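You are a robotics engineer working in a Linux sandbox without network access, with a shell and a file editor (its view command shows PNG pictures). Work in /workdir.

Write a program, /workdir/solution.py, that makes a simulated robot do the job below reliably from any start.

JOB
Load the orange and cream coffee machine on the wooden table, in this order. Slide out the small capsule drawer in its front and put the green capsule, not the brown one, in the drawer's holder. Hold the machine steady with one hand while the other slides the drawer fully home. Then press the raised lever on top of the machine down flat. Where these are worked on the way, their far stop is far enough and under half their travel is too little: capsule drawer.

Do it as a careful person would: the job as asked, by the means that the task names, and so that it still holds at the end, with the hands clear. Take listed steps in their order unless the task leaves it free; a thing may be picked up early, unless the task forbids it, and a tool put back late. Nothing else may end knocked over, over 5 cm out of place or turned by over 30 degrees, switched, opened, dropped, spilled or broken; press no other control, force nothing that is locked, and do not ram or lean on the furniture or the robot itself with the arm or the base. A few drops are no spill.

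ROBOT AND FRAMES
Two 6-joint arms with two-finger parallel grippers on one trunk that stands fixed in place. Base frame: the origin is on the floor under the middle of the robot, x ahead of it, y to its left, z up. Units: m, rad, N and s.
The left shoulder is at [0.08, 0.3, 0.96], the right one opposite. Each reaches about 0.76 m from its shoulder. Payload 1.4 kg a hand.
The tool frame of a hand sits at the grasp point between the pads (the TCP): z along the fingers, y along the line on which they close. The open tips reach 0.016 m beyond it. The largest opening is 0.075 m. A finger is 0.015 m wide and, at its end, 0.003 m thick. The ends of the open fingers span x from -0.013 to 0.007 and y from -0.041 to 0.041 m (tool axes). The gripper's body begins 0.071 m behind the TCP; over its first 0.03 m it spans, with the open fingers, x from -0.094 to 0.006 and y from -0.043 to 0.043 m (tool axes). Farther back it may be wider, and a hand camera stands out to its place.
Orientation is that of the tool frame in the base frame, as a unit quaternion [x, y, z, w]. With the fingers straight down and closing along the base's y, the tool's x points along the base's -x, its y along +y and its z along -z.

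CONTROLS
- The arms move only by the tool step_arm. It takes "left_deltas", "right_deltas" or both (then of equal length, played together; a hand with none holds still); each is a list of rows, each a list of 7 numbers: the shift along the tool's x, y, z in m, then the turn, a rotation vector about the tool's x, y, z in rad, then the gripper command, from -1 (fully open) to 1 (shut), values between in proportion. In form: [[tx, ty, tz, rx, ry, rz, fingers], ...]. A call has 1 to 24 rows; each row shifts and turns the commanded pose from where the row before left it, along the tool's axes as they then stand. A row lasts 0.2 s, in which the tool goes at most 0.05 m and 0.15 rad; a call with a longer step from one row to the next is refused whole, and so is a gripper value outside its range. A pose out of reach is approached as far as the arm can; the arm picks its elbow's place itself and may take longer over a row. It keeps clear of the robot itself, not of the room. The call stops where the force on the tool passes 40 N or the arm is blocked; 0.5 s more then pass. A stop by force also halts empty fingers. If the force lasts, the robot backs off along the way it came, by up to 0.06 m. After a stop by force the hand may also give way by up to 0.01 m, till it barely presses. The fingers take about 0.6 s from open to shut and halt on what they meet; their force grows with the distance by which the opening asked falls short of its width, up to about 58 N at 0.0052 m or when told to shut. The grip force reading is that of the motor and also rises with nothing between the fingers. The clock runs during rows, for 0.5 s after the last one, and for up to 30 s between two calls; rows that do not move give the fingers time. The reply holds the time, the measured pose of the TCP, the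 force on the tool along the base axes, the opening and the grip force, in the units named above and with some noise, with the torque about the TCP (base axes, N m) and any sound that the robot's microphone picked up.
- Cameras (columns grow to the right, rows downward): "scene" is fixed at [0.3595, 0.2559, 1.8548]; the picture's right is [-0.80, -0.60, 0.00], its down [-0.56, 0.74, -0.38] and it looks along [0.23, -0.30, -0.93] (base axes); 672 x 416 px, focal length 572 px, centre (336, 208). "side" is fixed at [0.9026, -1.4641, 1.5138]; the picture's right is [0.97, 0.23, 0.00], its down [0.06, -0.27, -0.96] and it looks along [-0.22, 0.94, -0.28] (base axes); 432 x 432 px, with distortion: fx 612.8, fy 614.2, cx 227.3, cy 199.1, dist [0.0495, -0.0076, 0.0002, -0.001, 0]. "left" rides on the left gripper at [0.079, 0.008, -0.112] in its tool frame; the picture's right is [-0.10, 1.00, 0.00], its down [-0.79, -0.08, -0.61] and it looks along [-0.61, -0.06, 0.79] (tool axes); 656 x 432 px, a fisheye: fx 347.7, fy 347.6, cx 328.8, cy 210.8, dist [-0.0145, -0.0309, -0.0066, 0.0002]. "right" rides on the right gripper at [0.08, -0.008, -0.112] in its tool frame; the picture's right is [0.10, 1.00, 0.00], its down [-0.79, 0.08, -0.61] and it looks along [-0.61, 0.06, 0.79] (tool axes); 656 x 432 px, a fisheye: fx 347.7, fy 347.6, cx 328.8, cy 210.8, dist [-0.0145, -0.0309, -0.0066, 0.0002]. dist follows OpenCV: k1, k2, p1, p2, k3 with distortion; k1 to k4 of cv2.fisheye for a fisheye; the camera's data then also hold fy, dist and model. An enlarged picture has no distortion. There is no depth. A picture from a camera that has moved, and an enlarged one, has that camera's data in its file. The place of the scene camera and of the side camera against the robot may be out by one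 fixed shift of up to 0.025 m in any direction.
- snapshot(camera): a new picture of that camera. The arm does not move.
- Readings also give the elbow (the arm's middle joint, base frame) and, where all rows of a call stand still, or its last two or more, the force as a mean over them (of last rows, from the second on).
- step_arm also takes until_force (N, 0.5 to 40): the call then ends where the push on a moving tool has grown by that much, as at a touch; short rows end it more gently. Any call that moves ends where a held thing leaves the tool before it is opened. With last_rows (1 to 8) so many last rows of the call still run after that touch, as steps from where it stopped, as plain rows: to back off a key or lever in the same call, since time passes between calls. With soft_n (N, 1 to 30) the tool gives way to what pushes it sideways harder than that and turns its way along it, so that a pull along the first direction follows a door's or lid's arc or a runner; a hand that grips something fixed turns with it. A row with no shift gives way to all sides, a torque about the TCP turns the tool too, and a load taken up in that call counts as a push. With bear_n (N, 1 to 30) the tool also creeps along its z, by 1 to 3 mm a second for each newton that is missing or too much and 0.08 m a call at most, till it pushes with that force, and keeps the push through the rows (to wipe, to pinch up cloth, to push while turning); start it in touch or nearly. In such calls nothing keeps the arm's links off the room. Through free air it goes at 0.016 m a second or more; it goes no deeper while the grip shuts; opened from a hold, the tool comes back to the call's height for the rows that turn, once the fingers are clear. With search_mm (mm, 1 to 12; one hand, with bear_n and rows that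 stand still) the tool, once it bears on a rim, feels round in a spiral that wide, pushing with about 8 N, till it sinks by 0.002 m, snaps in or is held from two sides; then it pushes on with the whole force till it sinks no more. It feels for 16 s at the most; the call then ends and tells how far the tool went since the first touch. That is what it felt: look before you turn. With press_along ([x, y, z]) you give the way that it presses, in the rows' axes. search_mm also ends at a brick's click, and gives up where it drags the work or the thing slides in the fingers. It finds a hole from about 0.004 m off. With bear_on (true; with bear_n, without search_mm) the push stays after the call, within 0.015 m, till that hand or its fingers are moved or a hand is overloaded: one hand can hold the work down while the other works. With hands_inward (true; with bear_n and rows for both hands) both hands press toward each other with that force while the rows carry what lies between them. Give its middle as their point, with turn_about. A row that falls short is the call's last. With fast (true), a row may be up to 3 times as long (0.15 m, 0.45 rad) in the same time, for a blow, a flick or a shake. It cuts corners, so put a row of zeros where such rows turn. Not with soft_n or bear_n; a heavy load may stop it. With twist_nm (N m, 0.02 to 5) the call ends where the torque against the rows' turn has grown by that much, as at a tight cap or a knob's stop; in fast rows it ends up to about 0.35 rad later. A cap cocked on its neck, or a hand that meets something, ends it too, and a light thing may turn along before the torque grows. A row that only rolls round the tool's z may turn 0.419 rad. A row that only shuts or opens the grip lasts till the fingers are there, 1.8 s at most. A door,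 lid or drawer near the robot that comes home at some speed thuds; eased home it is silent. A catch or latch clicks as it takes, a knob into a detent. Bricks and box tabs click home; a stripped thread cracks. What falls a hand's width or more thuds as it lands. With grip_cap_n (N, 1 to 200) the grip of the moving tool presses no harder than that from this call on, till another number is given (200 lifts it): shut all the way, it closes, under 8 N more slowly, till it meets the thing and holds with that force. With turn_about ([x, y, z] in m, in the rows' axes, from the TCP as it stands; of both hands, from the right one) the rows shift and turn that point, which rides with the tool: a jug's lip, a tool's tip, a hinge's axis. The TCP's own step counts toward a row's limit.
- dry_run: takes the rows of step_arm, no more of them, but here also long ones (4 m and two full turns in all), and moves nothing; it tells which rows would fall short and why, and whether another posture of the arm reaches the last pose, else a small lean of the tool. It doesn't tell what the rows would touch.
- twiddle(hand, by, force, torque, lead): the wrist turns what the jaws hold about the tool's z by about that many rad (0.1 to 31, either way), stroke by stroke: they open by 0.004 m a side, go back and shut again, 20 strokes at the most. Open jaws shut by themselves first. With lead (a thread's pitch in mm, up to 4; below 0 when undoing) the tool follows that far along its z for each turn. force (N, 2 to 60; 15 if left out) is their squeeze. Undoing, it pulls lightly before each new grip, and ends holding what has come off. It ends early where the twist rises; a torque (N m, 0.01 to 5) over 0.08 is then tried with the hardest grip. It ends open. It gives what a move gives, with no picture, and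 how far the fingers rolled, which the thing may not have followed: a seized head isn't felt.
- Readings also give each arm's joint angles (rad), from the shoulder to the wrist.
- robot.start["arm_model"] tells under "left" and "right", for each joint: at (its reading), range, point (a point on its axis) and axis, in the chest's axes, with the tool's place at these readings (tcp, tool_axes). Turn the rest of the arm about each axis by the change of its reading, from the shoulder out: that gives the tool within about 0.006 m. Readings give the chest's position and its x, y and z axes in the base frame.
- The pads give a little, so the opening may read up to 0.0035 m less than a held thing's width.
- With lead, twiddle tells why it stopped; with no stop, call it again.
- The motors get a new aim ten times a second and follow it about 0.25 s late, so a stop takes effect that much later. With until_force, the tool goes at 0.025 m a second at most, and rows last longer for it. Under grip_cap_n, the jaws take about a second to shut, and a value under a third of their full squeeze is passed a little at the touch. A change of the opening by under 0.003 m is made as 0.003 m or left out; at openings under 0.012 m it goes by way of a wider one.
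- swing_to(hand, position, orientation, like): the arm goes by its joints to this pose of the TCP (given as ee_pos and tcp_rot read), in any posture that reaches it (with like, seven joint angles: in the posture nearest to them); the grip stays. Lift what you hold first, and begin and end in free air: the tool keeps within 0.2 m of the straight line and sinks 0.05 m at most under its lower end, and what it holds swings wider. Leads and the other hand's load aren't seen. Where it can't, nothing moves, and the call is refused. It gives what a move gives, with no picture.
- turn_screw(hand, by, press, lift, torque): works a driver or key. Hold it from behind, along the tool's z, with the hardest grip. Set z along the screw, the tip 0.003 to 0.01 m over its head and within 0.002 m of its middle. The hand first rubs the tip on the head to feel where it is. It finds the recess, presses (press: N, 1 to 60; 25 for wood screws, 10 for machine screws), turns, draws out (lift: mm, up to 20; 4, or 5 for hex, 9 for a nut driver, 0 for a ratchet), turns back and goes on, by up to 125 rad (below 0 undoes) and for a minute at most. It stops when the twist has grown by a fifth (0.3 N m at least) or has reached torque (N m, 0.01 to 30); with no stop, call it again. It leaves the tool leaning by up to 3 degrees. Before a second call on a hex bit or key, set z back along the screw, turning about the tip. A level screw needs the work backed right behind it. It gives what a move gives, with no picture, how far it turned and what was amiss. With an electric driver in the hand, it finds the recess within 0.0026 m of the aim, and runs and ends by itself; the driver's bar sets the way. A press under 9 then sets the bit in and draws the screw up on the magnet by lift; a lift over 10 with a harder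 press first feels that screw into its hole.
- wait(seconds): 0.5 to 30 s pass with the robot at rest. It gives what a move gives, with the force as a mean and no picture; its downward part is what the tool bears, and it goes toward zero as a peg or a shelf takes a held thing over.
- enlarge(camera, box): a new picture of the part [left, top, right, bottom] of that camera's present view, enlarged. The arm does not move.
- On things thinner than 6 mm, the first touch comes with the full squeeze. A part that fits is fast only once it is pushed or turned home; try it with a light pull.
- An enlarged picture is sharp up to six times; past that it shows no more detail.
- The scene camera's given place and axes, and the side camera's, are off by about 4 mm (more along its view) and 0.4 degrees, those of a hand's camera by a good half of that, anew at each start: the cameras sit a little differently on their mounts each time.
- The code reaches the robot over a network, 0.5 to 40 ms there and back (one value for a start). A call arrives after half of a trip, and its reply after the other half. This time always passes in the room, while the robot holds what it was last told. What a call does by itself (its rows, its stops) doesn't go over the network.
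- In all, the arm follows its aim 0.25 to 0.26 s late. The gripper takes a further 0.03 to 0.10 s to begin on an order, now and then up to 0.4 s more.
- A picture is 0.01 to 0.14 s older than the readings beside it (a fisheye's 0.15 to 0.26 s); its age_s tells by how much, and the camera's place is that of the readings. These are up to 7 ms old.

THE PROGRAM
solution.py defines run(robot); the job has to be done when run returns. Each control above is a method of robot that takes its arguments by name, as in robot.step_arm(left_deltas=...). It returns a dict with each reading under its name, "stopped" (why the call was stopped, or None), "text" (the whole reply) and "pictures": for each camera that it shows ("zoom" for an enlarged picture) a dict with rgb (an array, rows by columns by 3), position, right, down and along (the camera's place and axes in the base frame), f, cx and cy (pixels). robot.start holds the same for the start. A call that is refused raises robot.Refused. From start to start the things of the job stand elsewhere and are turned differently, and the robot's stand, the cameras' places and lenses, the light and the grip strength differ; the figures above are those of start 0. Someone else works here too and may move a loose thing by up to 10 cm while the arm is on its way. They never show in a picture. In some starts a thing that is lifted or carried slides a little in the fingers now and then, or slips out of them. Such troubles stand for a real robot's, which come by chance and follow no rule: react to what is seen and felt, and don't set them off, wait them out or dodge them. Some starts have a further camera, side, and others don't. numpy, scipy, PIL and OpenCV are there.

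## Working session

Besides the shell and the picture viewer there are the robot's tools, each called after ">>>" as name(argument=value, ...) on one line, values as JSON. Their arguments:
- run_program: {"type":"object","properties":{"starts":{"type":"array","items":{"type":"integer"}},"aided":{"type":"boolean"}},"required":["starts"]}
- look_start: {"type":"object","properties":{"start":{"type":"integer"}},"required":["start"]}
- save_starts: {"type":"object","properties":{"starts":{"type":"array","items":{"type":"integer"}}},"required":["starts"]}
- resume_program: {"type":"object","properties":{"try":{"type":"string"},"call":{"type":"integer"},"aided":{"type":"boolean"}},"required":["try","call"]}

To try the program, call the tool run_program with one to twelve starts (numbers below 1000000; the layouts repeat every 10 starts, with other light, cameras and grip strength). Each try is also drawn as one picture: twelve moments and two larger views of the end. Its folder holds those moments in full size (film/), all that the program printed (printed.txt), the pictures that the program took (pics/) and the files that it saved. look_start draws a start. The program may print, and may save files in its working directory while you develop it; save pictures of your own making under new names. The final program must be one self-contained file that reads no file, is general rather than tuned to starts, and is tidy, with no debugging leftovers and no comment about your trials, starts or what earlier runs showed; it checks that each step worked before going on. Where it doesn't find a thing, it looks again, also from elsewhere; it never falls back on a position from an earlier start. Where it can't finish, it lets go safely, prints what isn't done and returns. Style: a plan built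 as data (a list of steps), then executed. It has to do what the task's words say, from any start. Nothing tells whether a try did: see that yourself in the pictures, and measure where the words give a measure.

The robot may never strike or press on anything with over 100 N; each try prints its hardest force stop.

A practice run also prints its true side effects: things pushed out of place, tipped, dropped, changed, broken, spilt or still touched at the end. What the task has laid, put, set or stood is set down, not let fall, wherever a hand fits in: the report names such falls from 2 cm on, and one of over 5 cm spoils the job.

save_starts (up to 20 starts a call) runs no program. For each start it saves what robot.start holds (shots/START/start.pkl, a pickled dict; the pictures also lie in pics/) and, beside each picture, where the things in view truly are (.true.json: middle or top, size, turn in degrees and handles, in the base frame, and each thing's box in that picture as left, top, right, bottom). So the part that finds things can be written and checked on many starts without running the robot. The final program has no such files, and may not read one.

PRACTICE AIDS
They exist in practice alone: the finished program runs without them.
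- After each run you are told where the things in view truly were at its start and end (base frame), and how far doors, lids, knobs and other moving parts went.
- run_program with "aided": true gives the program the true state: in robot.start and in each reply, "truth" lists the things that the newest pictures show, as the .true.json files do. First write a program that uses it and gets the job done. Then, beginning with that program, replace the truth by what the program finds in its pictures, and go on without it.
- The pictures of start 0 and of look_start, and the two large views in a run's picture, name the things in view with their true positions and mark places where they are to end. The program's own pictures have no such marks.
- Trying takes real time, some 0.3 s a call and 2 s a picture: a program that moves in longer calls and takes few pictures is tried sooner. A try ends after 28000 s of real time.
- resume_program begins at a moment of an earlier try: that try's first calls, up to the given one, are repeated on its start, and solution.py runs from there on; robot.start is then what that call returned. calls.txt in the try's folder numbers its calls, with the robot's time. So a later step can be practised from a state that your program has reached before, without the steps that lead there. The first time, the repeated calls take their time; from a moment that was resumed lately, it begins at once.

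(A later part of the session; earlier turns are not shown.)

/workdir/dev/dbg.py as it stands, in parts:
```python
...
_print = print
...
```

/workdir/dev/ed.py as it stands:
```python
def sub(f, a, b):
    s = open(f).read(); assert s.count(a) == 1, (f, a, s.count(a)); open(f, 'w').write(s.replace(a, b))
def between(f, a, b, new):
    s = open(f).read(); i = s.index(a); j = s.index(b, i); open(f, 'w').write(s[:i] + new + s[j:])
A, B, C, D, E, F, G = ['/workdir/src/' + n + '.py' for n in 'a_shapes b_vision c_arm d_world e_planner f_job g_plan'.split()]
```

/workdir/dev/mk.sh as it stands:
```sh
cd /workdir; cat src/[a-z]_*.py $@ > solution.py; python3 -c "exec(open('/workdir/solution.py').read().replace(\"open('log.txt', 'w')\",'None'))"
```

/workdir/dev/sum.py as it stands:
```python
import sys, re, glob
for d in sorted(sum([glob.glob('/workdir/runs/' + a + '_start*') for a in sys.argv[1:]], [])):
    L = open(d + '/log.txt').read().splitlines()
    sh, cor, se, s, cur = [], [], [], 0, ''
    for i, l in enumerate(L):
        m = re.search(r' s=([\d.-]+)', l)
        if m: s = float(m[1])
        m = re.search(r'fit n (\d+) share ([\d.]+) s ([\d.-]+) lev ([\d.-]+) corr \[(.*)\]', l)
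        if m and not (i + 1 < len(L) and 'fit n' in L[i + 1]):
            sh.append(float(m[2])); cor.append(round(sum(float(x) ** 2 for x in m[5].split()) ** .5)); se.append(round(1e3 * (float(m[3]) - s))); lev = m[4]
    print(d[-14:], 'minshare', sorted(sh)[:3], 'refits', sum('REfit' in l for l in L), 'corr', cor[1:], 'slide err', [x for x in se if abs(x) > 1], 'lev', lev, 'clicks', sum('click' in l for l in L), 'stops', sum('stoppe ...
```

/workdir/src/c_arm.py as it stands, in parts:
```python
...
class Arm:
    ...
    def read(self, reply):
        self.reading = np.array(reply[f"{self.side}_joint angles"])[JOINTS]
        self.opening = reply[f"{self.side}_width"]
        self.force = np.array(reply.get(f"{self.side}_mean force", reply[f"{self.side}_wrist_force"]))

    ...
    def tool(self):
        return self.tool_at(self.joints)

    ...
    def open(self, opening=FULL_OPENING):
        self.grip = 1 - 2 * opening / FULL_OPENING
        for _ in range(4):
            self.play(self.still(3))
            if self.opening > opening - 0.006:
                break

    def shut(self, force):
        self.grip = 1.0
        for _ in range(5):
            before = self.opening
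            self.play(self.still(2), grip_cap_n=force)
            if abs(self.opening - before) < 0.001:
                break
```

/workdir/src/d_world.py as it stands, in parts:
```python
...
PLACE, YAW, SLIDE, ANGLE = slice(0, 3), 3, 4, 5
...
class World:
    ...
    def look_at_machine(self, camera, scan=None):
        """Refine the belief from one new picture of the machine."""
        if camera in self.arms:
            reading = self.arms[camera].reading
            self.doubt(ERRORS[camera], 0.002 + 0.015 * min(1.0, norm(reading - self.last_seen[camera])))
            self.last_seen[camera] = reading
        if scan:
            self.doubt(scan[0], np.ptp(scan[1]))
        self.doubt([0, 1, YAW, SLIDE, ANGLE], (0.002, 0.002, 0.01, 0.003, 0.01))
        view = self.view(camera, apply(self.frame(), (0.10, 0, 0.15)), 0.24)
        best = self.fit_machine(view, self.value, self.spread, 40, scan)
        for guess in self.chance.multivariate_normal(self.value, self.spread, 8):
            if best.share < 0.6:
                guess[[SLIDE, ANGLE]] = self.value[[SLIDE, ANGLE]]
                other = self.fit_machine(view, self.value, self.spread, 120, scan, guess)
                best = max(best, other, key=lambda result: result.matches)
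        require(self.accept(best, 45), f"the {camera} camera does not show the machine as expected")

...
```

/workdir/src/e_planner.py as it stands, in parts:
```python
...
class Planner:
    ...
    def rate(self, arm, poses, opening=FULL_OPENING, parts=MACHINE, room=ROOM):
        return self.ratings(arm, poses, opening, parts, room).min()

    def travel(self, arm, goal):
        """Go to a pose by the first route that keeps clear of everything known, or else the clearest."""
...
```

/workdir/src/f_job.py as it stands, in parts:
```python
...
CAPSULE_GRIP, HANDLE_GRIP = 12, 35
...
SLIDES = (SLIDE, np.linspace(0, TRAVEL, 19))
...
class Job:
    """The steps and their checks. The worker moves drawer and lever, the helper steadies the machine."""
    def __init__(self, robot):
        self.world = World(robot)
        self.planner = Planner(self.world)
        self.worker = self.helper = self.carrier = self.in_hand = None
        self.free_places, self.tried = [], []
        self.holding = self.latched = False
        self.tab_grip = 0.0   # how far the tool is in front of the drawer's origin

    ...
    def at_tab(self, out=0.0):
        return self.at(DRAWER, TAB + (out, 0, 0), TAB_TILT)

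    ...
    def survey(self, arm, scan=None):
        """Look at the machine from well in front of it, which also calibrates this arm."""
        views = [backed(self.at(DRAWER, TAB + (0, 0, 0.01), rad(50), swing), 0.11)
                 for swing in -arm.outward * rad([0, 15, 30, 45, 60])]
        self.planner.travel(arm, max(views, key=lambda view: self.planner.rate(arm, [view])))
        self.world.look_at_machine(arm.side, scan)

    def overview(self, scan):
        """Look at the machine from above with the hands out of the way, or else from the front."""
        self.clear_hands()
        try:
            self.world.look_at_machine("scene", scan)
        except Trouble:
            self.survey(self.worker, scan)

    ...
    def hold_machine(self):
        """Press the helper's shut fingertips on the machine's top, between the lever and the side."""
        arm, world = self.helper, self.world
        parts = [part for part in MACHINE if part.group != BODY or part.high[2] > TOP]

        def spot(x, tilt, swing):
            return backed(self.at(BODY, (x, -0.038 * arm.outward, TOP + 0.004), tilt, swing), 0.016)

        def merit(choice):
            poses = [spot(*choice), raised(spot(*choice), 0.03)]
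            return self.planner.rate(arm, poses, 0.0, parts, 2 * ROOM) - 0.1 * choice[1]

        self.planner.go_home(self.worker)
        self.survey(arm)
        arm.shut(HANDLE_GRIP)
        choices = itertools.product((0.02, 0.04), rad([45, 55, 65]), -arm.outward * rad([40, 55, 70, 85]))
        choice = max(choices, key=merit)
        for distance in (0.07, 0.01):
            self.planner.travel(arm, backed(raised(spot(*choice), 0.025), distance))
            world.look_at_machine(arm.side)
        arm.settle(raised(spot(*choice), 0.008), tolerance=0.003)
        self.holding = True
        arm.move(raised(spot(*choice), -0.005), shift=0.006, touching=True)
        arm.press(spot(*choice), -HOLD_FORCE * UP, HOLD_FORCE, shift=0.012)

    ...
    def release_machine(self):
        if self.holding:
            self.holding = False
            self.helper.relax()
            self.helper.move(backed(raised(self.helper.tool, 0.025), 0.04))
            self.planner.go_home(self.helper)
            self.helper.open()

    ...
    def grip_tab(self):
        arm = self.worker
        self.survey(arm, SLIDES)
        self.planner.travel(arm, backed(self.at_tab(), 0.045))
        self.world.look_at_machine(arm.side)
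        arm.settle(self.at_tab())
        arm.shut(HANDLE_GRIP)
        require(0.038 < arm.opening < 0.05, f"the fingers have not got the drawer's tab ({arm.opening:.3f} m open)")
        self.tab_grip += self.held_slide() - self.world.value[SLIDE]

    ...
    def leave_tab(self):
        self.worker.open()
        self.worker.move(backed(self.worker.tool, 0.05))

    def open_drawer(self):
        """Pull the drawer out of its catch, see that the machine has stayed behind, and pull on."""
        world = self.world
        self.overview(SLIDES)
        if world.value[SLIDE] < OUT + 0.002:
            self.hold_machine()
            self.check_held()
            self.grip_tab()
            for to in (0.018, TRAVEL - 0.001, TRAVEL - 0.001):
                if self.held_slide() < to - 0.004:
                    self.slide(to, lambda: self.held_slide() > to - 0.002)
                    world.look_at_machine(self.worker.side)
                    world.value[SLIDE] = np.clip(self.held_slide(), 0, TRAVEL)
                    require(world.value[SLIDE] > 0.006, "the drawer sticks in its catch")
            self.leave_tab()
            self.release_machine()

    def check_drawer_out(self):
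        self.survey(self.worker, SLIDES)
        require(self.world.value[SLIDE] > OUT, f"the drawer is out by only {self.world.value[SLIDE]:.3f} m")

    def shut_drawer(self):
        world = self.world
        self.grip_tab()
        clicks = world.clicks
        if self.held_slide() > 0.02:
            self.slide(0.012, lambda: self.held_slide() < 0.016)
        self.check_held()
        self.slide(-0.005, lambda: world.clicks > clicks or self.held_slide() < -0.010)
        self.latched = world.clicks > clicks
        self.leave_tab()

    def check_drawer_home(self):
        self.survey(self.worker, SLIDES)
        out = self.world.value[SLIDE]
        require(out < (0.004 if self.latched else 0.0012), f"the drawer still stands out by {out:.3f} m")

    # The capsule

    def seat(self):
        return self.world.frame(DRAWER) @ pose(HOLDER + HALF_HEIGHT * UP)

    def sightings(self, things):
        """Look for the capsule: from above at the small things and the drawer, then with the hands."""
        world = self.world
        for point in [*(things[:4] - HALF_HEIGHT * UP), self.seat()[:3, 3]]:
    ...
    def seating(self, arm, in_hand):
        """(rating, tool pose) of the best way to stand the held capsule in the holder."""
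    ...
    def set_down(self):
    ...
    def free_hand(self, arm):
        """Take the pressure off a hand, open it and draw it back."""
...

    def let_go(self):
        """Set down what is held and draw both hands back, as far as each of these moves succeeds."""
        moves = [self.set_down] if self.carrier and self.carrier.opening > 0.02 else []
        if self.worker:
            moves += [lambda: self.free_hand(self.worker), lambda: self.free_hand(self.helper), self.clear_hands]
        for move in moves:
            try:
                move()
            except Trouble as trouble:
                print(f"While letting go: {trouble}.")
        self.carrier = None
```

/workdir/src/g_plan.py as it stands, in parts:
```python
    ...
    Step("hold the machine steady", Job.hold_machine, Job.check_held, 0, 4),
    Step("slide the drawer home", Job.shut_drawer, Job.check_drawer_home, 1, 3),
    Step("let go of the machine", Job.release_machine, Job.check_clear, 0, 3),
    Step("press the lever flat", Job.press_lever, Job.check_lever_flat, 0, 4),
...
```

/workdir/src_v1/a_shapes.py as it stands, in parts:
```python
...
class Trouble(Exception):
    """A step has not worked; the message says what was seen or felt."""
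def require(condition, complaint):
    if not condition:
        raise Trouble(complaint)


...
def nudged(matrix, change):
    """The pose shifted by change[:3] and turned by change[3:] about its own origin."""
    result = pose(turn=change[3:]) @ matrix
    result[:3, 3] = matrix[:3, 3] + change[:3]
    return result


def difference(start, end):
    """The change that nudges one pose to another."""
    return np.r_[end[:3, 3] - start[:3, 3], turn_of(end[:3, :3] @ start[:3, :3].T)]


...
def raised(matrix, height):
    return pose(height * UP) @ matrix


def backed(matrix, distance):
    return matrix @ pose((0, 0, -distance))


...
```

>>> run_program(starts=[21,79,83,97,108,115], aided=true)

```text
start 21: the program ran to its end; ended at 215 s after 150 calls; force stops 0; side effects: none; picture: runs/019_start21/film.png
truly, at the start (base frame, m): capsule drawer middle [0.56, -0.018, 0.924], slid to 0.0001 (shut 0.0, open 0.072); coffee capsule middle [0.419, -0.075, 0.764], turned -150.0 degrees; capsule holder top [0.582, -0.009, 0.924], turned -69.0 degrees; capsule coffee machine middle [0.667, 0.023, 0.871], turned -69.0 degrees; piercing lever middle [0.641, 0.013, 1.079], turned to 54.3 degrees (shut 0.0, open 55.0); coffee capsule middle [0.4, -0.24, 0.764], turned -180.0 degrees; crumb of crust middle [0.375, 0.24, 0.752], turned 180.0 degrees; crumb of crust middle [0.328, 0.244, 0.753], turned -46.0 degrees; crumb of crust middle [0.35, 0.224, 0.752], turned -113.0 degrees; napkin middle [0.377, 0.387, 0.751], its own corners [[0.52, 0.525, 0.751], [0.26, 0.532, 0.753], [0.245, 0.266, 0.751], [0.505, 0.259, 0.752]], 100% lying open; crumb of crust middle [0.305, 0.228, 0.751], turned 22.0 degrees; mandarin middle [0.608, 0.27, 0.779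], turned 180.0 degrees; fruit bowl middle [0.65, 0.27, 0.779], turned -180.0 degrees; mandarin middle [0.663, 0.242, 0.778], turned 180.0 degrees; mandarin middle [0.672, 0.299, 0.779], turned -179.0 degrees; baguette middle [0.65, 0.48, 0.776], turned 180.0 degrees
truly, at the end (base frame, m): capsule drawer middle [0.56, -0.018, 0.924], slid to 0.0 (shut 0.0, open 0.072); coffee capsule middle [0.584, -0.01, 0.939], turned -163.0 degrees; capsule holder top [0.582, -0.009, 0.924], turned -69.0 degrees; capsule coffee machine middle [0.667, 0.023, 0.871], turned -69.0 degrees; piercing lever middle [0.604, -0.001, 1.003], turned to 0.8 degrees (shut 0.0, open 55.0); crumb of crust middle [0.375, 0.24, 0.752], turned 180.0 degrees; crumb of crust middle [0.328, 0.244, 0.753], turned -46.0 degrees; crumb of crust middle [0.35, 0.224, 0.752], turned -113.0 degrees; coffee capsule middle [0.4, -0.24, 0.764], turned -180.0 degrees; crumb of crust middle [0.305, 0.228, 0.751], turned 22.0 degrees; napkin middle [0.377, 0.387, 0.751], its own corners [[0.52, 0.525, 0.751], [0.26, 0.532, 0.753], [0.245, 0.266, 0.751], [0.505, 0.259, 0.752]], 100% lying open; mandarin middle [0.608, 0.27, 0.779], turned 180.0 degrees; short coffee button middle [0.567, 0.027, 0.995], slid to -0.0 (shut 0.0, open 0.002); fruit bowl middle [0.65, 0.27, 0.779], turned -180.0 degrees; long coffee button middle [0.594, -0.046, 0.995], slid to -0.0 (shut 0.0, open 0.002); mandarin middle [0.663, 0.242, 0.778], turned 180.0 degrees
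truly, parts that move: capsule drawer slides from 0 (shut) to 72 (open) mm: 0.1 at the start, 0 to 71.4 on the way, 0 at the end; piercing lever turns from 0 (shut) to 55 (open) degrees: 54.3 at the start, 0.8 to 54.4 on the way, 0.8 at the end; long coffee button slides from 0 (shut) to 2 (open) mm: -0 at the start, -0 to -0 on the way, -0 at the end; short coffee button slides from 0 (shut) to 2 (open) mm: -0 at the start, -0 to -0 on the way, -0 at the end; radio tuning knob turns from 0 (shut) to 270 (open) degrees: 0 at the start, 0 to 0 on the way, 0 at the end; radio volume knob turns from 0 (shut) to 270 (open) degrees: 0 at the start, 0 to 0 on the way, 0 at the end
#150 Done: the capsule is in, the drawer is home and the lever is flat.

start 79: the program ran to its end; ended at 227 s after 157 calls; force stops 0; side effects: none; picture: runs/019_start79/film.png
truly, at the start (base frame, m): capsule drawer middle [0.517, 0.012, 0.924], slid to 0.0001 (shut 0.0, open 0.072); coffee capsule middle [0.385, -0.064, 0.764], turned -62.0 degrees; capsule holder top [0.54, 0.006, 0.924], turned -105.0 degrees; capsule coffee machine middle [0.627, -0.018, 0.871], turned -105.0 degrees; piercing lever middle [0.6, -0.01, 1.079], turned to 54.3 degrees (shut 0.0, open 55.0); coffee capsule middle [0.4, -0.24, 0.764], turned -180.0 degrees; crumb of crust middle [0.375, 0.24, 0.752], turned 180.0 degrees; napkin middle [0.377, 0.387, 0.751], its own corners [[0.52, 0.525, 0.751], [0.26, 0.532, 0.753], [0.245, 0.266, 0.751], [0.505, 0.259, 0.752]], 100% lying open; crumb of crust middle [0.328, 0.244, 0.753], turned -46.0 degrees; crumb of crust middle [0.35, 0.224, 0.752], turned -113.0 degrees; crumb of crust middle [0.305, 0.228, 0.751], turned 22.0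 degrees; mandarin middle [0.608, 0.27, 0.779], turned 180.0 degrees; fruit bowl middle [0.65, 0.27, 0.779], turned -180.0 degrees; mandarin middle [0.663, 0.242, 0.778], turned 180.0 degrees; mandarin middle [0.672, 0.299, 0.779], turned -179.0 degrees; short coffee button middle [0.548, 0.044, 0.995], slid to -0.0 (shut 0.0, open 0.002)
truly, at the end (base frame, m): capsule drawer middle [0.517, 0.013, 0.924], slid to 0.0 (shut 0.0, open 0.072); coffee capsule middle [0.535, 0.006, 0.939], turned -120.0 degrees; capsule holder top [0.54, 0.007, 0.924], turned -105.0 degrees; capsule coffee machine middle [0.627, -0.017, 0.871], turned -105.0 degrees; piercing lever middle [0.562, 0.001, 1.002], turned to 0.0 degrees (shut 0.0, open 55.0); coffee capsule middle [0.4, -0.24, 0.764], turned -180.0 degrees; crumb of crust middle [0.328, 0.244, 0.753], turned -46.0 degrees; crumb of crust middle [0.375, 0.24, 0.752], turned 180.0 degrees; crumb of crust middle [0.35, 0.224, 0.752], turned -113.0 degrees; napkin middle [0.377, 0.387, 0.751], its own corners [[0.52, 0.525, 0.751], [0.26, 0.532, 0.753], [0.245, 0.266, 0.751], [0.505, 0.259, 0.752]], 100% lying open; crumb of crust middle [0.305, 0.228, 0.751], turned 22.0 degrees; long coffee button middle [0.528, -0.03, 0.995], slid to -0.0 (shut 0.0, open 0.002); short coffee button middle [0.548, 0.045, 0.995], slid to -0.0 (shut 0.0, open 0.002); mandarin middle [0.608, 0.27, 0.779], turned 180.0 degrees; fruit bowl middle [0.65, 0.27, 0.779], turned -180.0 degrees; mandarin middle [0.663, 0.242, 0.778], turned 180.0 degrees
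truly, parts that move: capsule drawer slides from 0 (shut) to 72 (open) mm: 0.1 at the start, 0 to 70.2 on the way, 0 at the end; piercing lever turns from 0 (shut) to 55 (open) degrees: 54.3 at the start, -0 to 54.4 on the way, 0 at the end; short coffee button slides from 0 (shut) to 2 (open) mm: -0 at the start, -0 to -0 on the way, -0 at the end; long coffee button slides from 0 (shut) to 2 (open) mm: -0 at the start, -0 to -0 on the way, -0 at the end
#157 Done: the capsule is in, the drawer is home and the lever is flat.

start 83: the program ran to its end; ended at 223 s after 152 calls; force stops 0; side effects: none; picture: runs/019_start83/film.png
truly, at the start (base frame, m): capsule drawer middle [0.59, -0.011, 0.924], slid to 0.0001 (shut 0.0, open 0.072); coffee capsule middle [0.447, 0.048, 0.764], turned -90.0 degrees; capsule holder top [0.613, -0.013, 0.924], turned -95.0 degrees; capsule coffee machine middle [0.704, -0.021, 0.871], turned -95.0 degrees; piercing lever middle [0.676, -0.019, 1.079], turned to 54.3 degrees (shut 0.0, open 55.0); coffee capsule middle [0.396, -0.028, 0.764], turned 135.0 degrees; long coffee button middle [0.608, -0.052, 0.995], slid to -0.0 (shut 0.0, open 0.002); tea towel middle [0.572, -0.573, 1.037], its own corners [[0.661, -0.478, 0.911], [0.473, -0.657, 0.913], [0.491, -0.667, 0.918], [0.67, -0.483, 0.921]], 6% lying open; short coffee button middle [0.615, 0.026, 0.995], slid to -0.0 (shut 0.0, open 0.002); capsule coffee machine plug middle [0.807, -0.31, 0.771], turned 134.0 degrees
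truly, at the end (base frame, m): capsule drawer middle [0.59, -0.01, 0.924], slid to 0.0 (shut 0.0, open 0.072); coffee capsule middle [0.614, -0.01, 0.939], turned -64.0 degrees; capsule holder top [0.613, -0.013, 0.924], turned -95.0 degrees; capsule coffee machine middle [0.704, -0.021, 0.871], turned -95.0 degrees; piercing lever middle [0.637, -0.015, 1.003], turned to 0.5 degrees (shut 0.0, open 55.0); tea towel middle [0.572, -0.573, 1.037], its own corners [[0.661, -0.478, 0.911], [0.473, -0.657, 0.913], [0.491, -0.667, 0.918], [0.67, -0.483, 0.921]], 6% lying open; coffee capsule middle [0.396, -0.028, 0.764], turned 135.0 degrees; long coffee button middle [0.608, -0.051, 0.995], slid to -0.0 (shut 0.0, open 0.002); short coffee button middle [0.615, 0.026, 0.995], slid to -0.0 (shut 0.0, open 0.002)
truly, parts that move: capsule drawer slides from 0 (shut) to 72 (open) mm: 0.1 at the start, 0 to 65.9 on the way, 0 at the end; piercing lever turns from 0 (shut) to 55 (open) degrees: 54.3 at the start, 0.5 to 54.4 on the way, 0.5 at the end; long coffee button slides from 0 (shut) to 2 (open) mm: -0 at the start, -0 to -0 on the way, -0 at the end; short coffee button slides from 0 (shut) to 2 (open) mm: -0 at the start, -0 to -0 on the way, -0 at the end; radio tuning knob turns from 0 (shut) to 270 (open) degrees: 0 at the start, 0 to 0 on the way, 0 at the end
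#152 Done: the capsule is in, the drawer is home and the lever is flat.

start 97: the program ran to its end; ended at 227 s after 154 calls; force stops 0; side effects: none; picture: runs/019_start97/film.png
truly, at the start (base frame, m): capsule drawer middle [0.506, 0.04, 0.924], slid to 0.0 (shut 0.0, open 0.072); coffee capsule middle [0.381, -0.09, 0.764], turned -112.0 degrees; capsule holder top [0.528, 0.032, 0.924], turned -109.0 degrees; capsule coffee machine middle [0.614, 0.003, 0.871], turned -109.0 degrees; piercing lever middle [0.588, 0.012, 1.079], turned to 54.3 degrees (shut 0.0, open 55.0); coffee capsule middle [0.4, -0.24, 0.764], turned -180.0 degrees; crumb of crust middle [0.375, 0.24, 0.752], turned 180.0 degrees; napkin middle [0.377, 0.387, 0.751], its own corners [[0.52, 0.525, 0.751], [0.26, 0.532, 0.753], [0.245, 0.266, 0.751], [0.505, 0.259, 0.752]], 100% lying open; crumb of crust middle [0.328, 0.244, 0.753], turned -46.0 degrees; crumb of crust middle [0.35, 0.224, 0.752], turned -113.0 degrees; crumb of crust middle [0.305, 0.228, 0.751], turned 22.0 degrees; mandarin middle [0.608, 0.27, 0.779], turned 180.0 degrees; fruit bowl middle [0.65, 0.27, 0.779], turned -180.0 degrees; mandarin middle [0.663, 0.242, 0.778], turned 180.0 degrees; mandarin middle [0.672, 0.299, 0.779], turned -179.0 degrees; short coffee button middle [0.539, 0.07, 0.995], slid to -0.0 (shut 0.0, open 0.002)
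truly, at the end (base frame, m): capsule drawer middle [0.506, 0.041, 0.924], slid to 0.0 (shut 0.0, open 0.072); coffee capsule middle [0.526, 0.034, 0.939], turned -75.0 degrees; capsule holder top [0.528, 0.033, 0.924], turned -109.0 degrees; capsule coffee machine middle [0.614, 0.004, 0.871], turned -109.0 degrees; piercing lever middle [0.55, 0.026, 1.003], turned to 0.6 degrees (shut 0.0, open 55.0); coffee capsule middle [0.4, -0.24, 0.764], turned -180.0 degrees; crumb of crust middle [0.328, 0.244, 0.753], turned -46.0 degrees; crumb of crust middle [0.375, 0.24, 0.752], turned 180.0 degrees; napkin middle [0.377, 0.387, 0.751], its own corners [[0.52, 0.525, 0.751], [0.26, 0.532, 0.753], [0.245, 0.266, 0.751], [0.505, 0.259, 0.752]], 100% lying open; crumb of crust middle [0.35, 0.224, 0.752], turned -113.0 degrees; crumb of crust middle [0.305, 0.228, 0.751], turned 22.0 degrees; short coffee button middle [0.539, 0.071, 0.995], slid to -0.0 (shut 0.0, open 0.002); long coffee button middle [0.514, -0.003, 0.995], slid to -0.0 (shut 0.0, open 0.002); mandarin middle [0.608, 0.27, 0.779], turned 180.0 degrees; fruit bowl middle [0.65, 0.27, 0.779], turned -180.0 degrees; mandarin middle [0.663, 0.242, 0.778], turned 180.0 degrees
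truly, parts that move: capsule drawer slides from 0 (shut) to 72 (open) mm: 0 at the start, 0 to 66.9 on the way, 0 at the end; piercing lever turns from 0 (shut) to 55 (open) degrees: 54.3 at the start, 0.6 to 54.5 on the way, 0.6 at the end; short coffee button slides from 0 (shut) to 2 (open) mm: -0 at the start, -0 to -0 on the way, -0 at the end; long coffee button slides from 0 (shut) to 2 (open) mm: -0 at the start, -0 to -0 on the way, -0 at the end
#154 Done: the capsule is in, the drawer is home and the lever is flat.

start 108: the program ran to its end; ended at 224 s after 157 calls; force stops 0; side effects: none; picture: runs/019_start108/film.png
truly, at the start (base frame, m): capsule drawer middle [0.552, -0.026, 0.924], slid to 0.0001 (shut 0.0, open 0.072); coffee capsule middle [0.404, -0.208, 0.764], turned 95.0 degrees; capsule holder top [0.572, -0.039, 0.924], turned -124.0 degrees; capsule coffee machine middle [0.647, -0.09, 0.871], turned -124.0 degrees; piercing lever middle [0.624, -0.075, 1.079], turned to 54.3 degrees (shut 0.0, open 55.0); coffee capsule middle [0.4, -0.29, 0.764], turned -180.0 degrees; napkin middle [0.377, 0.337, 0.751], its own corners [[0.52, 0.475, 0.751], [0.26, 0.482, 0.753], [0.245, 0.216, 0.751], [0.505, 0.209, 0.752]], 100% lying open; crumb of crust middle [0.375, 0.19, 0.752], turned 180.0 degrees; crumb of crust middle [0.328, 0.194, 0.753], turned -46.0 degrees; crumb of crust middle [0.35, 0.174, 0.752], turned -113.0 degrees; crumb of crust middle [0.305, 0.178, 0.751], turned 22.0 degrees; mandarin middle [0.608, 0.22, 0.779], turned 180.0 degrees; fruit bowl middle [0.65, 0.22, 0.779], turned -180.0 degrees; mandarin middle [0.672, 0.249, 0.779], turned -179.0 degrees; long coffee button middle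 [0.548, -0.07, 0.995], slid to -0.0 (shut 0.0, open 0.002); baguette middle [0.65, 0.43, 0.776], turned 180.0 degrees
truly, at the end (base frame, m): capsule drawer middle [0.552, -0.026, 0.924], slid to 0.0 (shut 0.0, open 0.072); coffee capsule middle [0.569, -0.035, 0.939], turned 116.0 degrees; capsule holder top [0.572, -0.039, 0.924], turned -124.0 degrees; capsule coffee machine middle [0.647, -0.09, 0.871], turned -124.0 degrees; piercing lever middle [0.591, -0.052, 1.002], turned to 0.1 degrees (shut 0.0, open 55.0); coffee capsule middle [0.4, -0.29, 0.764], turned -180.0 degrees; napkin middle [0.377, 0.337, 0.751], its own corners [[0.52, 0.475, 0.751], [0.26, 0.482, 0.753], [0.245, 0.216, 0.751], [0.505, 0.209, 0.752]], 100% lying open; crumb of crust middle [0.328, 0.194, 0.753], turned -46.0 degrees; crumb of crust middle [0.375, 0.19, 0.752], turned 180.0 degrees; crumb of crust middle [0.35, 0.174, 0.752], turned -113.0 degrees; crumb of crust middle [0.305, 0.178, 0.751], turned 22.0 degrees; long coffee button middle [0.548, -0.07, 0.995], slid to -0.0 (shut 0.0, open 0.002); mandarin middle [0.608, 0.22, 0.779], turned 180.0 degrees; fruit bowl middle [0.65, 0.22, 0.779], turned -180.0 degrees; short coffee button middle [0.592, -0.006, 0.995], slid to -0.0 (shut 0.0, open 0.002); mandarin middle [0.672, 0.249, 0.779], turned -179.0 degrees
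truly, parts that move: capsule drawer slides from 0 (shut) to 72 (open) mm: 0.1 at the start, 0 to 69 on the way, 0 at the end; piercing lever turns from 0 (shut) to 55 (open) degrees: 54.3 at the start, 0.1 to 54.4 on the way, 0.1 at the end; long coffee button slides from 0 (shut) to 2 (open) mm: -0 at the start, -0 to -0 on the way, -0 at the end; short coffee button slides from 0 (shut) to 2 (open) mm: -0 at the start, -0 to -0 on the way, -0 at the end
#157 Done: the capsule is in, the drawer is home and the lever is flat.

start 115: the program ran to its end; ended at 218 s after 158 calls; force stops 0; side effects: none; picture: runs/019_start115/film.png
truly, at the start (base frame, m): capsule drawer middle [0.537, 0.102, 0.924], slid to 0.0001 (shut 0.0, open 0.072); coffee capsule middle [0.385, -0.022, 0.764], turned -61.0 degrees; capsule holder top [0.56, 0.105, 0.924], turned -83.0 degrees; capsule coffee machine middle [0.65, 0.116, 0.871], turned -83.0 degrees; piercing lever middle [0.623, 0.113, 1.079], turned to 54.4 degrees (shut 0.0, open 55.0); crumb of crust middle [0.375, 0.34, 0.752], turned 180.0 degrees; crumb of crust middle [0.35, 0.324, 0.752], turned -113.0 degrees; crumb of crust middle [0.328, 0.344, 0.753], turned -46.0 degrees; crumb of crust middle [0.305, 0.328, 0.751], turned 22.0 degrees; coffee capsule middle [0.4, -0.14, 0.764], turned -180.0 degrees; napkin middle [0.377, 0.487, 0.751], its own corners [[0.52, 0.625, 0.751], [0.26, 0.632, 0.753], [0.245, 0.366, 0.751], [0.505, 0.359, 0.752]], 100% lying open; short coffee button middle [0.553, 0.143, 0.995], slid to -0.0 (shut 0.0, open 0.002); mandarin middle [0.608, 0.37, 0.779], turned 180.0 degrees; fruit bowl middle [0.65, 0.37, 0.779], turned -180.0 degrees; mandarin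 middle [0.663, 0.342, 0.778], turned 180.0 degrees; long coffee button middle [0.563, 0.066, 0.995], slid to -0.0 (shut 0.0, open 0.002)
truly, at the end (base frame, m): capsule drawer middle [0.537, 0.102, 0.924], slid to 0.0 (shut 0.0, open 0.072); coffee capsule middle [0.555, 0.104, 0.939], turned -10.0 degrees; capsule holder top [0.56, 0.105, 0.924], turned -83.0 degrees; capsule coffee machine middle [0.65, 0.116, 0.871], turned -83.0 degrees; piercing lever middle [0.583, 0.108, 1.003], turned to 0.5 degrees (shut 0.0, open 55.0); crumb of crust middle [0.35, 0.324, 0.752], turned -113.0 degrees; crumb of crust middle [0.328, 0.344, 0.753], turned -46.0 degrees; crumb of crust middle [0.375, 0.34, 0.752], turned 180.0 degrees; crumb of crust middle [0.305, 0.328, 0.751], turned 22.0 degrees; short coffee button middle [0.553, 0.143, 0.995], slid to -0.0 (shut 0.0, open 0.002); coffee capsule middle [0.4, -0.14, 0.764], turned -180.0 degrees; napkin middle [0.377, 0.487, 0.751], its own corners [[0.52, 0.625, 0.751], [0.26, 0.632, 0.753], [0.245, 0.366, 0.751], [0.505, 0.359, 0.752]], 100% lying open; long coffee button middle [0.563, 0.066, 0.995], slid to -0.0 (shut 0.0, open 0.002); mandarin middle [0.608, 0.37, 0.779], turned 180.0 degrees; fruit bowl middle [0.65, 0.37, 0.779], turned -180.0 degrees; mandarin middle [0.663, 0.342, 0.778], turned 180.0 degrees
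truly, parts that move: capsule drawer slides from 0 (shut) to 72 (open) mm: 0.1 at the start, 0 to 72 on the way, 0 at the end; piercing lever turns from 0 (shut) to 55 (open) degrees: 54.4 at the start, 0.5 to 54.4 on the way, 0.5 at the end; short coffee button slides from 0 (shut) to 2 (open) mm: -0 at the start, -0 to -0 on the way, -0 at the end; long coffee button slides from 0 (shut) to 2 (open) mm: -0 at the start, -0 to -0 on the way, -0 at the end
#158 Done: the capsule is in, the drawer is home and the lever is flat.
```

```bash
cd /workdir && python3 dev/sum.py 019
```

```text
s/019_start108 minshare [0.57, 0.61, 0.62] refits 3 corr [1, 34, 8, 2, 22, 3, 2, 1, 3, 2, 5, 1, 3, 7, 4, 3, 4, 2, 2, 3, 2, 1, 2, 1, 5] slide err [4, 5, 6, 2, 2, -2] lev 0.2 clicks 2 stops 0  cpu 16
s/019_start115 minshare [0.62, 0.62, 0.62] refits 0 corr [1, 10, 2, 2, 11, 1, 1, 1, 3, 2, 1, 3, 4, 4, 3, 2, 2, 2, 2, 2, 1, 1, 2, 0, 1] slide err [-3, -2] lev 0.2 clicks 2 stops 0  cpu 16
ns/019_start21 minshare [0.6, 0.61, 0.64] refits 2 corr [1, 33, 4, 3, 26, 6, 3, 2, 8, 1, 9, 1, 7, 4, 4, 4, 2, 4, 4, 5, 2, 3, 2, 1, 3] slide err [-2, -3, -2, 2, 2, 2, -2] lev 0.3 clicks 2 stops 0  cpu 16
ns/019_start79 minshare [0.65, 0.66, 0.66] refits 0 corr [0, 15, 19, 3, 19, 4, 1, 1, 4, 10, 3, 2, 1, 3, 10, 1, 2, 3, 2, 2, 1, 6, 1, 1, 5] slide err [3, 2] lev -0.2 clicks 2 stops 0  cpu 16
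ns/019_start83 minshare [0.6, 0.61, 0.61] refits 0 corr [0, 17, 3, 3, 7, 3, 3, 1, 2, 1, 6, 1, 5, 8, 3, 2, 2, 2, 4, 3, 2, 6, 2, 1, 6] slide err [-2, 4, 5, 5, 7, 3, 3, -2] lev 0.4 clicks 2 stops 0  cpu 15
ns/019_start97 minshare [0.6, 0.61, 0.61] refits 4 corr [0, 36, 13, 5, 23, 3, 2, 0, 2, 1, 3, 3, 2, 8, 7, 4, 3, 3, 2, 4, 1, 2, 2, 0, 3] slide err [4, 3, 3, 3, 2, 2, 2, 2] lev 0.2 clicks 2 stops 0  cpu 17
```

```bash
cd /workdir && awk '/> grip_tab/{p=1} /> press_lever/{p=0} p' runs/019_start83/log.txt | grep -E "^>|fit|pic|capsule|hand" | sed -e 's/machine fit//' | awk '{$1=$1};1' | cut -c1-130 | paste -sd' ' | sed -e 's/ #/\n#/g' | cut -c1-190
```

```text
> grip_tab > survey left
#18 pic left s=0.0000 lev=54.4 n 113 share 0.64 s 0.0040 lev 54.5 corr [ 1. -4.4 -5.5]
#20 pic left n 109 share 0.65 s 0.0052 lev 54.5 corr [0.3 2.5 1.9] > slide
#27 pic left s=0.0107 n 106 share 0.63 s 0.0158 lev 54.5 corr [-1.1 -2.2 -0.9] > slide
#31 pic left s=0.0659 n 97 share 0.61 s 0.0728 lev 54.5 corr [-0.5 -0.5 0.1] > leave_tab > release_machine > survey left
#39 pic left n 130 share 0.65 s 0.0690 lev 54.6 corr [-0.9 -1.3 -1.8] > take_capsule > find_capsule > clear_hands
#41 pic scene
#42 pic scene capsule overlap 0.90 (next 0.48) xyz [0.451 0.05 0.769] uvz [259.8 -44.6 13.6] axis [ 0.001 -0.002 1. ] > survey left
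#44 pic left n 133 share 0.66 s 0.0688 lev 54.6 corr [-0. 0.5 0.6]
#47 pic left capsule overlap 0.69 (next 0.45) xyz [0.453 0.048 0.765] uvz [257.6 -42.2 9.9] axis [ 0.013 -0.012 1. ]
#49 pic left capsule overlap 0.68 (next 0.46) xyz [0.454 0.044 0.767] uvz [256.6 -38.9 12.3] axis [ 0.026 -0.017 1. ]
#51 pic left capsule overlap 0.69 (next 0.45) xyz [0.451 0.047 0.766] uvz [259.4 -40.8 10.5] axis [ 0.029 -0.001 1. ]
#56 pic left C=[0.405,0.076,0.812]/0 capsule overlap 0.72 (next 0.51) xyz [0.408 0.075 0.816] uvz [305.1 -64.6 60.5] axis [ 0.016 -0.002 1. ] in hand [10.3 1.7 11.8] [-0.699 -0.007 -0.715]
#57 pic left capsule overlap 0.71 (next 0.53) xyz [0.408 0.075 0.816] uvz [305. -64.6 60.5] axis [ 0.018 -0.001 1. ] in hand [10.2 1.8 11.9] [-0.698 -0.007 -0.716] > set_capsule
#59 pic left C=[0.541,-0.009,1.002]/1 capsule overlap 0.59 (next 0.45) xyz [ 0.546 -0.002 1.005] uvz [160.1 -2.1 250. ] axis [0.045 0.037 0.998] in hand [10.3 1.9 11.4] [-0.668 -0.041 -0.743
#60 pic left n 82 share 0.61 s 0.0667 lev 54.6 corr [1.7 4.9 2.6]
#63 pic left C=[0.544,-0.006,0.961]/4 capsule overlap 0.69 (next 0.43) xyz [ 0.544 -0. 0.966] uvz [159.3 -0.6 211.9] axis [-0.052 -0.024 0.998] in hand [11.1 2.2 10.7] [-0.7 -0.006 -0.714]
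#64 pic left n 118 share 0.67 s 0.0660 lev 54.6 corr [-0.1 0.1 -0.8] > survey left
#74 pic left C=[0.548,-0.005,0.939]/0 n 138 share 0.68 s 0.0665 lev 54.6 corr [-2.3 -4.6 1.2]
#75 pic left capsule overlap 0.71 (next -1.00) xyz [0.545 0. 0.943] uvz [157.4 -1.5 189.3] axis [0.008 0.001 1. ] > hold_machine > survey right
#78 pic right n 127 share 0.66 s 0.0664 lev 54.6 corr [ 6.9 -4.1 -2.2]
#82 pic right n 130 share 0.65 s 0.0644 lev 54.6 corr [-2.1 0.9 1.3]
#84 pic right n 139 share 0.67 s 0.0660 lev 54.6 corr [-1.7 1.6 -0.5] > shut_drawer > grip_tab > survey left
#89 pic left n 135 share 0.72 s 0.0663 lev 54.6 corr [-0.4 1.5 1. ]
#91 pic left n 121 share 0.68 s 0.0649 lev 54.6 corr [1.3 1.6 1.3] > slide > slide > leave_tab > survey left
#102 pic left s=0.0000 C=[0.614,-0.011,0.939]/0 n 116 share 0.63 s -0.0002 lev 54.6 corr [-0.2 -1.3 -3.6] > release_machine
```

```bash
cd /workdir && python3 - <<'EOF'
exec(open('/workdir/dev/ed.py').read())
sub(D, '(0.002, 0.002, 0.01, 0.003, 0.01))', '(0.002, 0.002, 0.01, 0.0015, 0.01))')
sub(F, '        self.survey(arm, SLIDES)\n        self.planner.travel(arm, backed(self.at_tab(), 0.045))', '        self.survey(arm)\n        self.planner.travel(arm, backed(self.at_tab(), 0.045))')
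sub(F, '''    def check_drawer_out(self):
        self.survey(self.worker, SLIDES)''', '''    def check_drawer_out(self):
        self.overview(SLIDES)''')
between(F, '        self.latched = world.clicks', '    # The capsule', '''        self.leave_tab()

    def check_drawer_in(self):
        require(self.world.value[SLIDE] < 0.003, "the drawer does not go home")

    def check_drawer_home(self):
        self.overview(SLIDES)
        require(self.world.value[SLIDE] < 0.002, f"the drawer stands out by {self.world.value[SLIDE]:.3f} m")

''')
sub(F, 'self.holding = self.latched = False', 'self.holding = False')
sub(G, 'Job.shut_drawer, Job.check_drawer_home, 1, 3', 'Job.shut_drawer, Job.check_drawer_in, 1, 3')
sub(G, 'Job.release_machine, Job.check_clear, 0, 3', 'Job.release_machine, Job.check_drawer_home, 2, 3')
EOF
sh dev/mk.sh dev/dbg.py
for r in runs/01[3-9]*; do echo -n "${r:5} "; grep -E "in hand" $r/log.txt | sed -e 's/.*in hand//' | awk '{$1=$1};1' | sed -e 's/\] \[.*//; s/\[//' | paste -sd'|'; done | cut -c1-150
```

```text
013_start0 
013_start14  9.1 -2.3 13.2
013_start3  7.1 -2. 13.3| 7.2 -2. 13.3| 7.5 -1.4 12.8
014_start0 
014_start14 4.2 2.1 9.4|4.4 2. 8.6|5.5 1.9 7.6|5.8 1.6 5.4
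014_start3  4.8 -1.6 12.2| 4.7 -2. 12.3| 5.2 -1.7 11.3| 5.9 -1.6 9.9
015_start0  4.5 1.7 14.7| 4.5 1.7 14.9| 5. 1.6 13.6| 5.1 1.3 13.8
015_start21  0.7 1.2 14.3| 0.7 1.3 14.4| 1.6 2.1 13.4| 1.9 1.5 11.2
015_start35  6.3 -1.7 13.8| 6.4 -1.8 13.6| 7.6 -1. 11.1| 7.3 -1.4 12.5
015_start46  3.7 -0.2 12.8| 3.7 -0.2 12.8| 4.1 -0.3 14.6| 3.6 -0.6 14.1
016_start46 
017_start46 
018_start0  5.7 1.3 13.4| 5.9 1.5 12.6| 6.9 1.7 11.2| 6.4 1.4 12.4
018_start21  4.5 1.2 13.1| 4.4 1.3 13.2| 5. 1.6 12.3| 5.2 1.4 11.6
018_start46  9.1 -0.2 11.2| 9.1 -0.4 11.1| 8.8 -0.4 12.7| 9.1 -0.3 11.5
018_start52  8.6 -3.5 16.7| 8.6 -3.4 16.7|14.2 -3.6 23.9|14.5 -3.4 23.3
018_start64  3.3 -0.2 10.4| 3.5 -0.2 9.8| 4.6 -0.8 6.9| 5.1 -0.5 6.3
018_start79  8.2 0.7 13. | 8.3 0.9 12.8| 9.5 0.2 11.9| 9.7 0.2 11.4
019_start108  4.6 -1.2 12.2| 4.9 -1.2 11.4| 5. -1. 11.6| 5.3 -1.1 11.5
019_start115 11.2 -0.7 9. |11.2 -0.7 9. |12. -0.5 7.6|12.3 -0.6 7.6
019_start21  7.6 1.5 11.7| 7.6 1.5 12. | 8.6 1.6 10. |9.7 1.2 5.9
019_start79  6.7 2.4 11.1| 6.6 2.5 11.2| 8.5 2.8 14.9| 8.3 2.9 15.2
019_start83 10.3 1.7 11.8|10.2 1.8 11.9|10.3 1.9 11.4|11.1 2.2 10.7
019_start97 8.6 1.7 8.5|8.7 2. 8.2|10.1 2.4 6.2|10. 1.8 3.8
```

```bash
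cd /workdir && python3 - <<'EOF'
exec(open('/workdir/dev/ed.py').read())
between(F, '    def let_go(', '        for move in moves:', '''    def put_back(self):
        """Set the capsule down if it is still between the fingers."""
        self.carrier.shut(CAPSULE_GRIP)
        if self.carrier.opening > 0.02:
            self.set_down()

    def let_go(self):
        """Set down what is held and draw both hands back, as far as each of these moves succeeds."""
        moves = [self.put_back] if self.carrier else []
        if self.worker:
            moves += [lambda: self.free_hand(self.worker), lambda: self.free_hand(self.helper), self.clear_hands]
''')
EOF
cat > dev/drop.py <<'EOF'
# development only: drop the capsule once, part of the way to the holder
_sc = Job.set_capsule
_dropped = []
def set_capsule(self):
    if not _dropped:
        _dropped.append(1)
        arm = self.carrier
        rng = np.random.default_rng(int(abs(self.world.value[12:].sum()) * 1e7))
        share = rng.uniform(*DROP)
        goal = raised(self.seating(arm, self.in_hand)[1], 0.06); start = arm.tool
        via = nudged(start, difference(start, goal) * share)
        if self.planner.rate(arm, [via]) < 0.5: via = raised(start, 0.15 * share)
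        self.planner.travel(arm, via)
        _print('drop at share %.2f height %.3f' % (share, arm.tool[2, 3] - 0.75))
        arm.open(0.045); arm.grip = 1.0
        raise Trouble('dropped on purpose')
    _sc(self)
PLAN = [st._replace(act=set_capsule) if st.name.startswith('put') else st for st in PLAN]
DROP = (0.1, 0.9)
EOF
sh dev/mk.sh dev/dbg.py dev/drop.py
```

```text
(no output)
```

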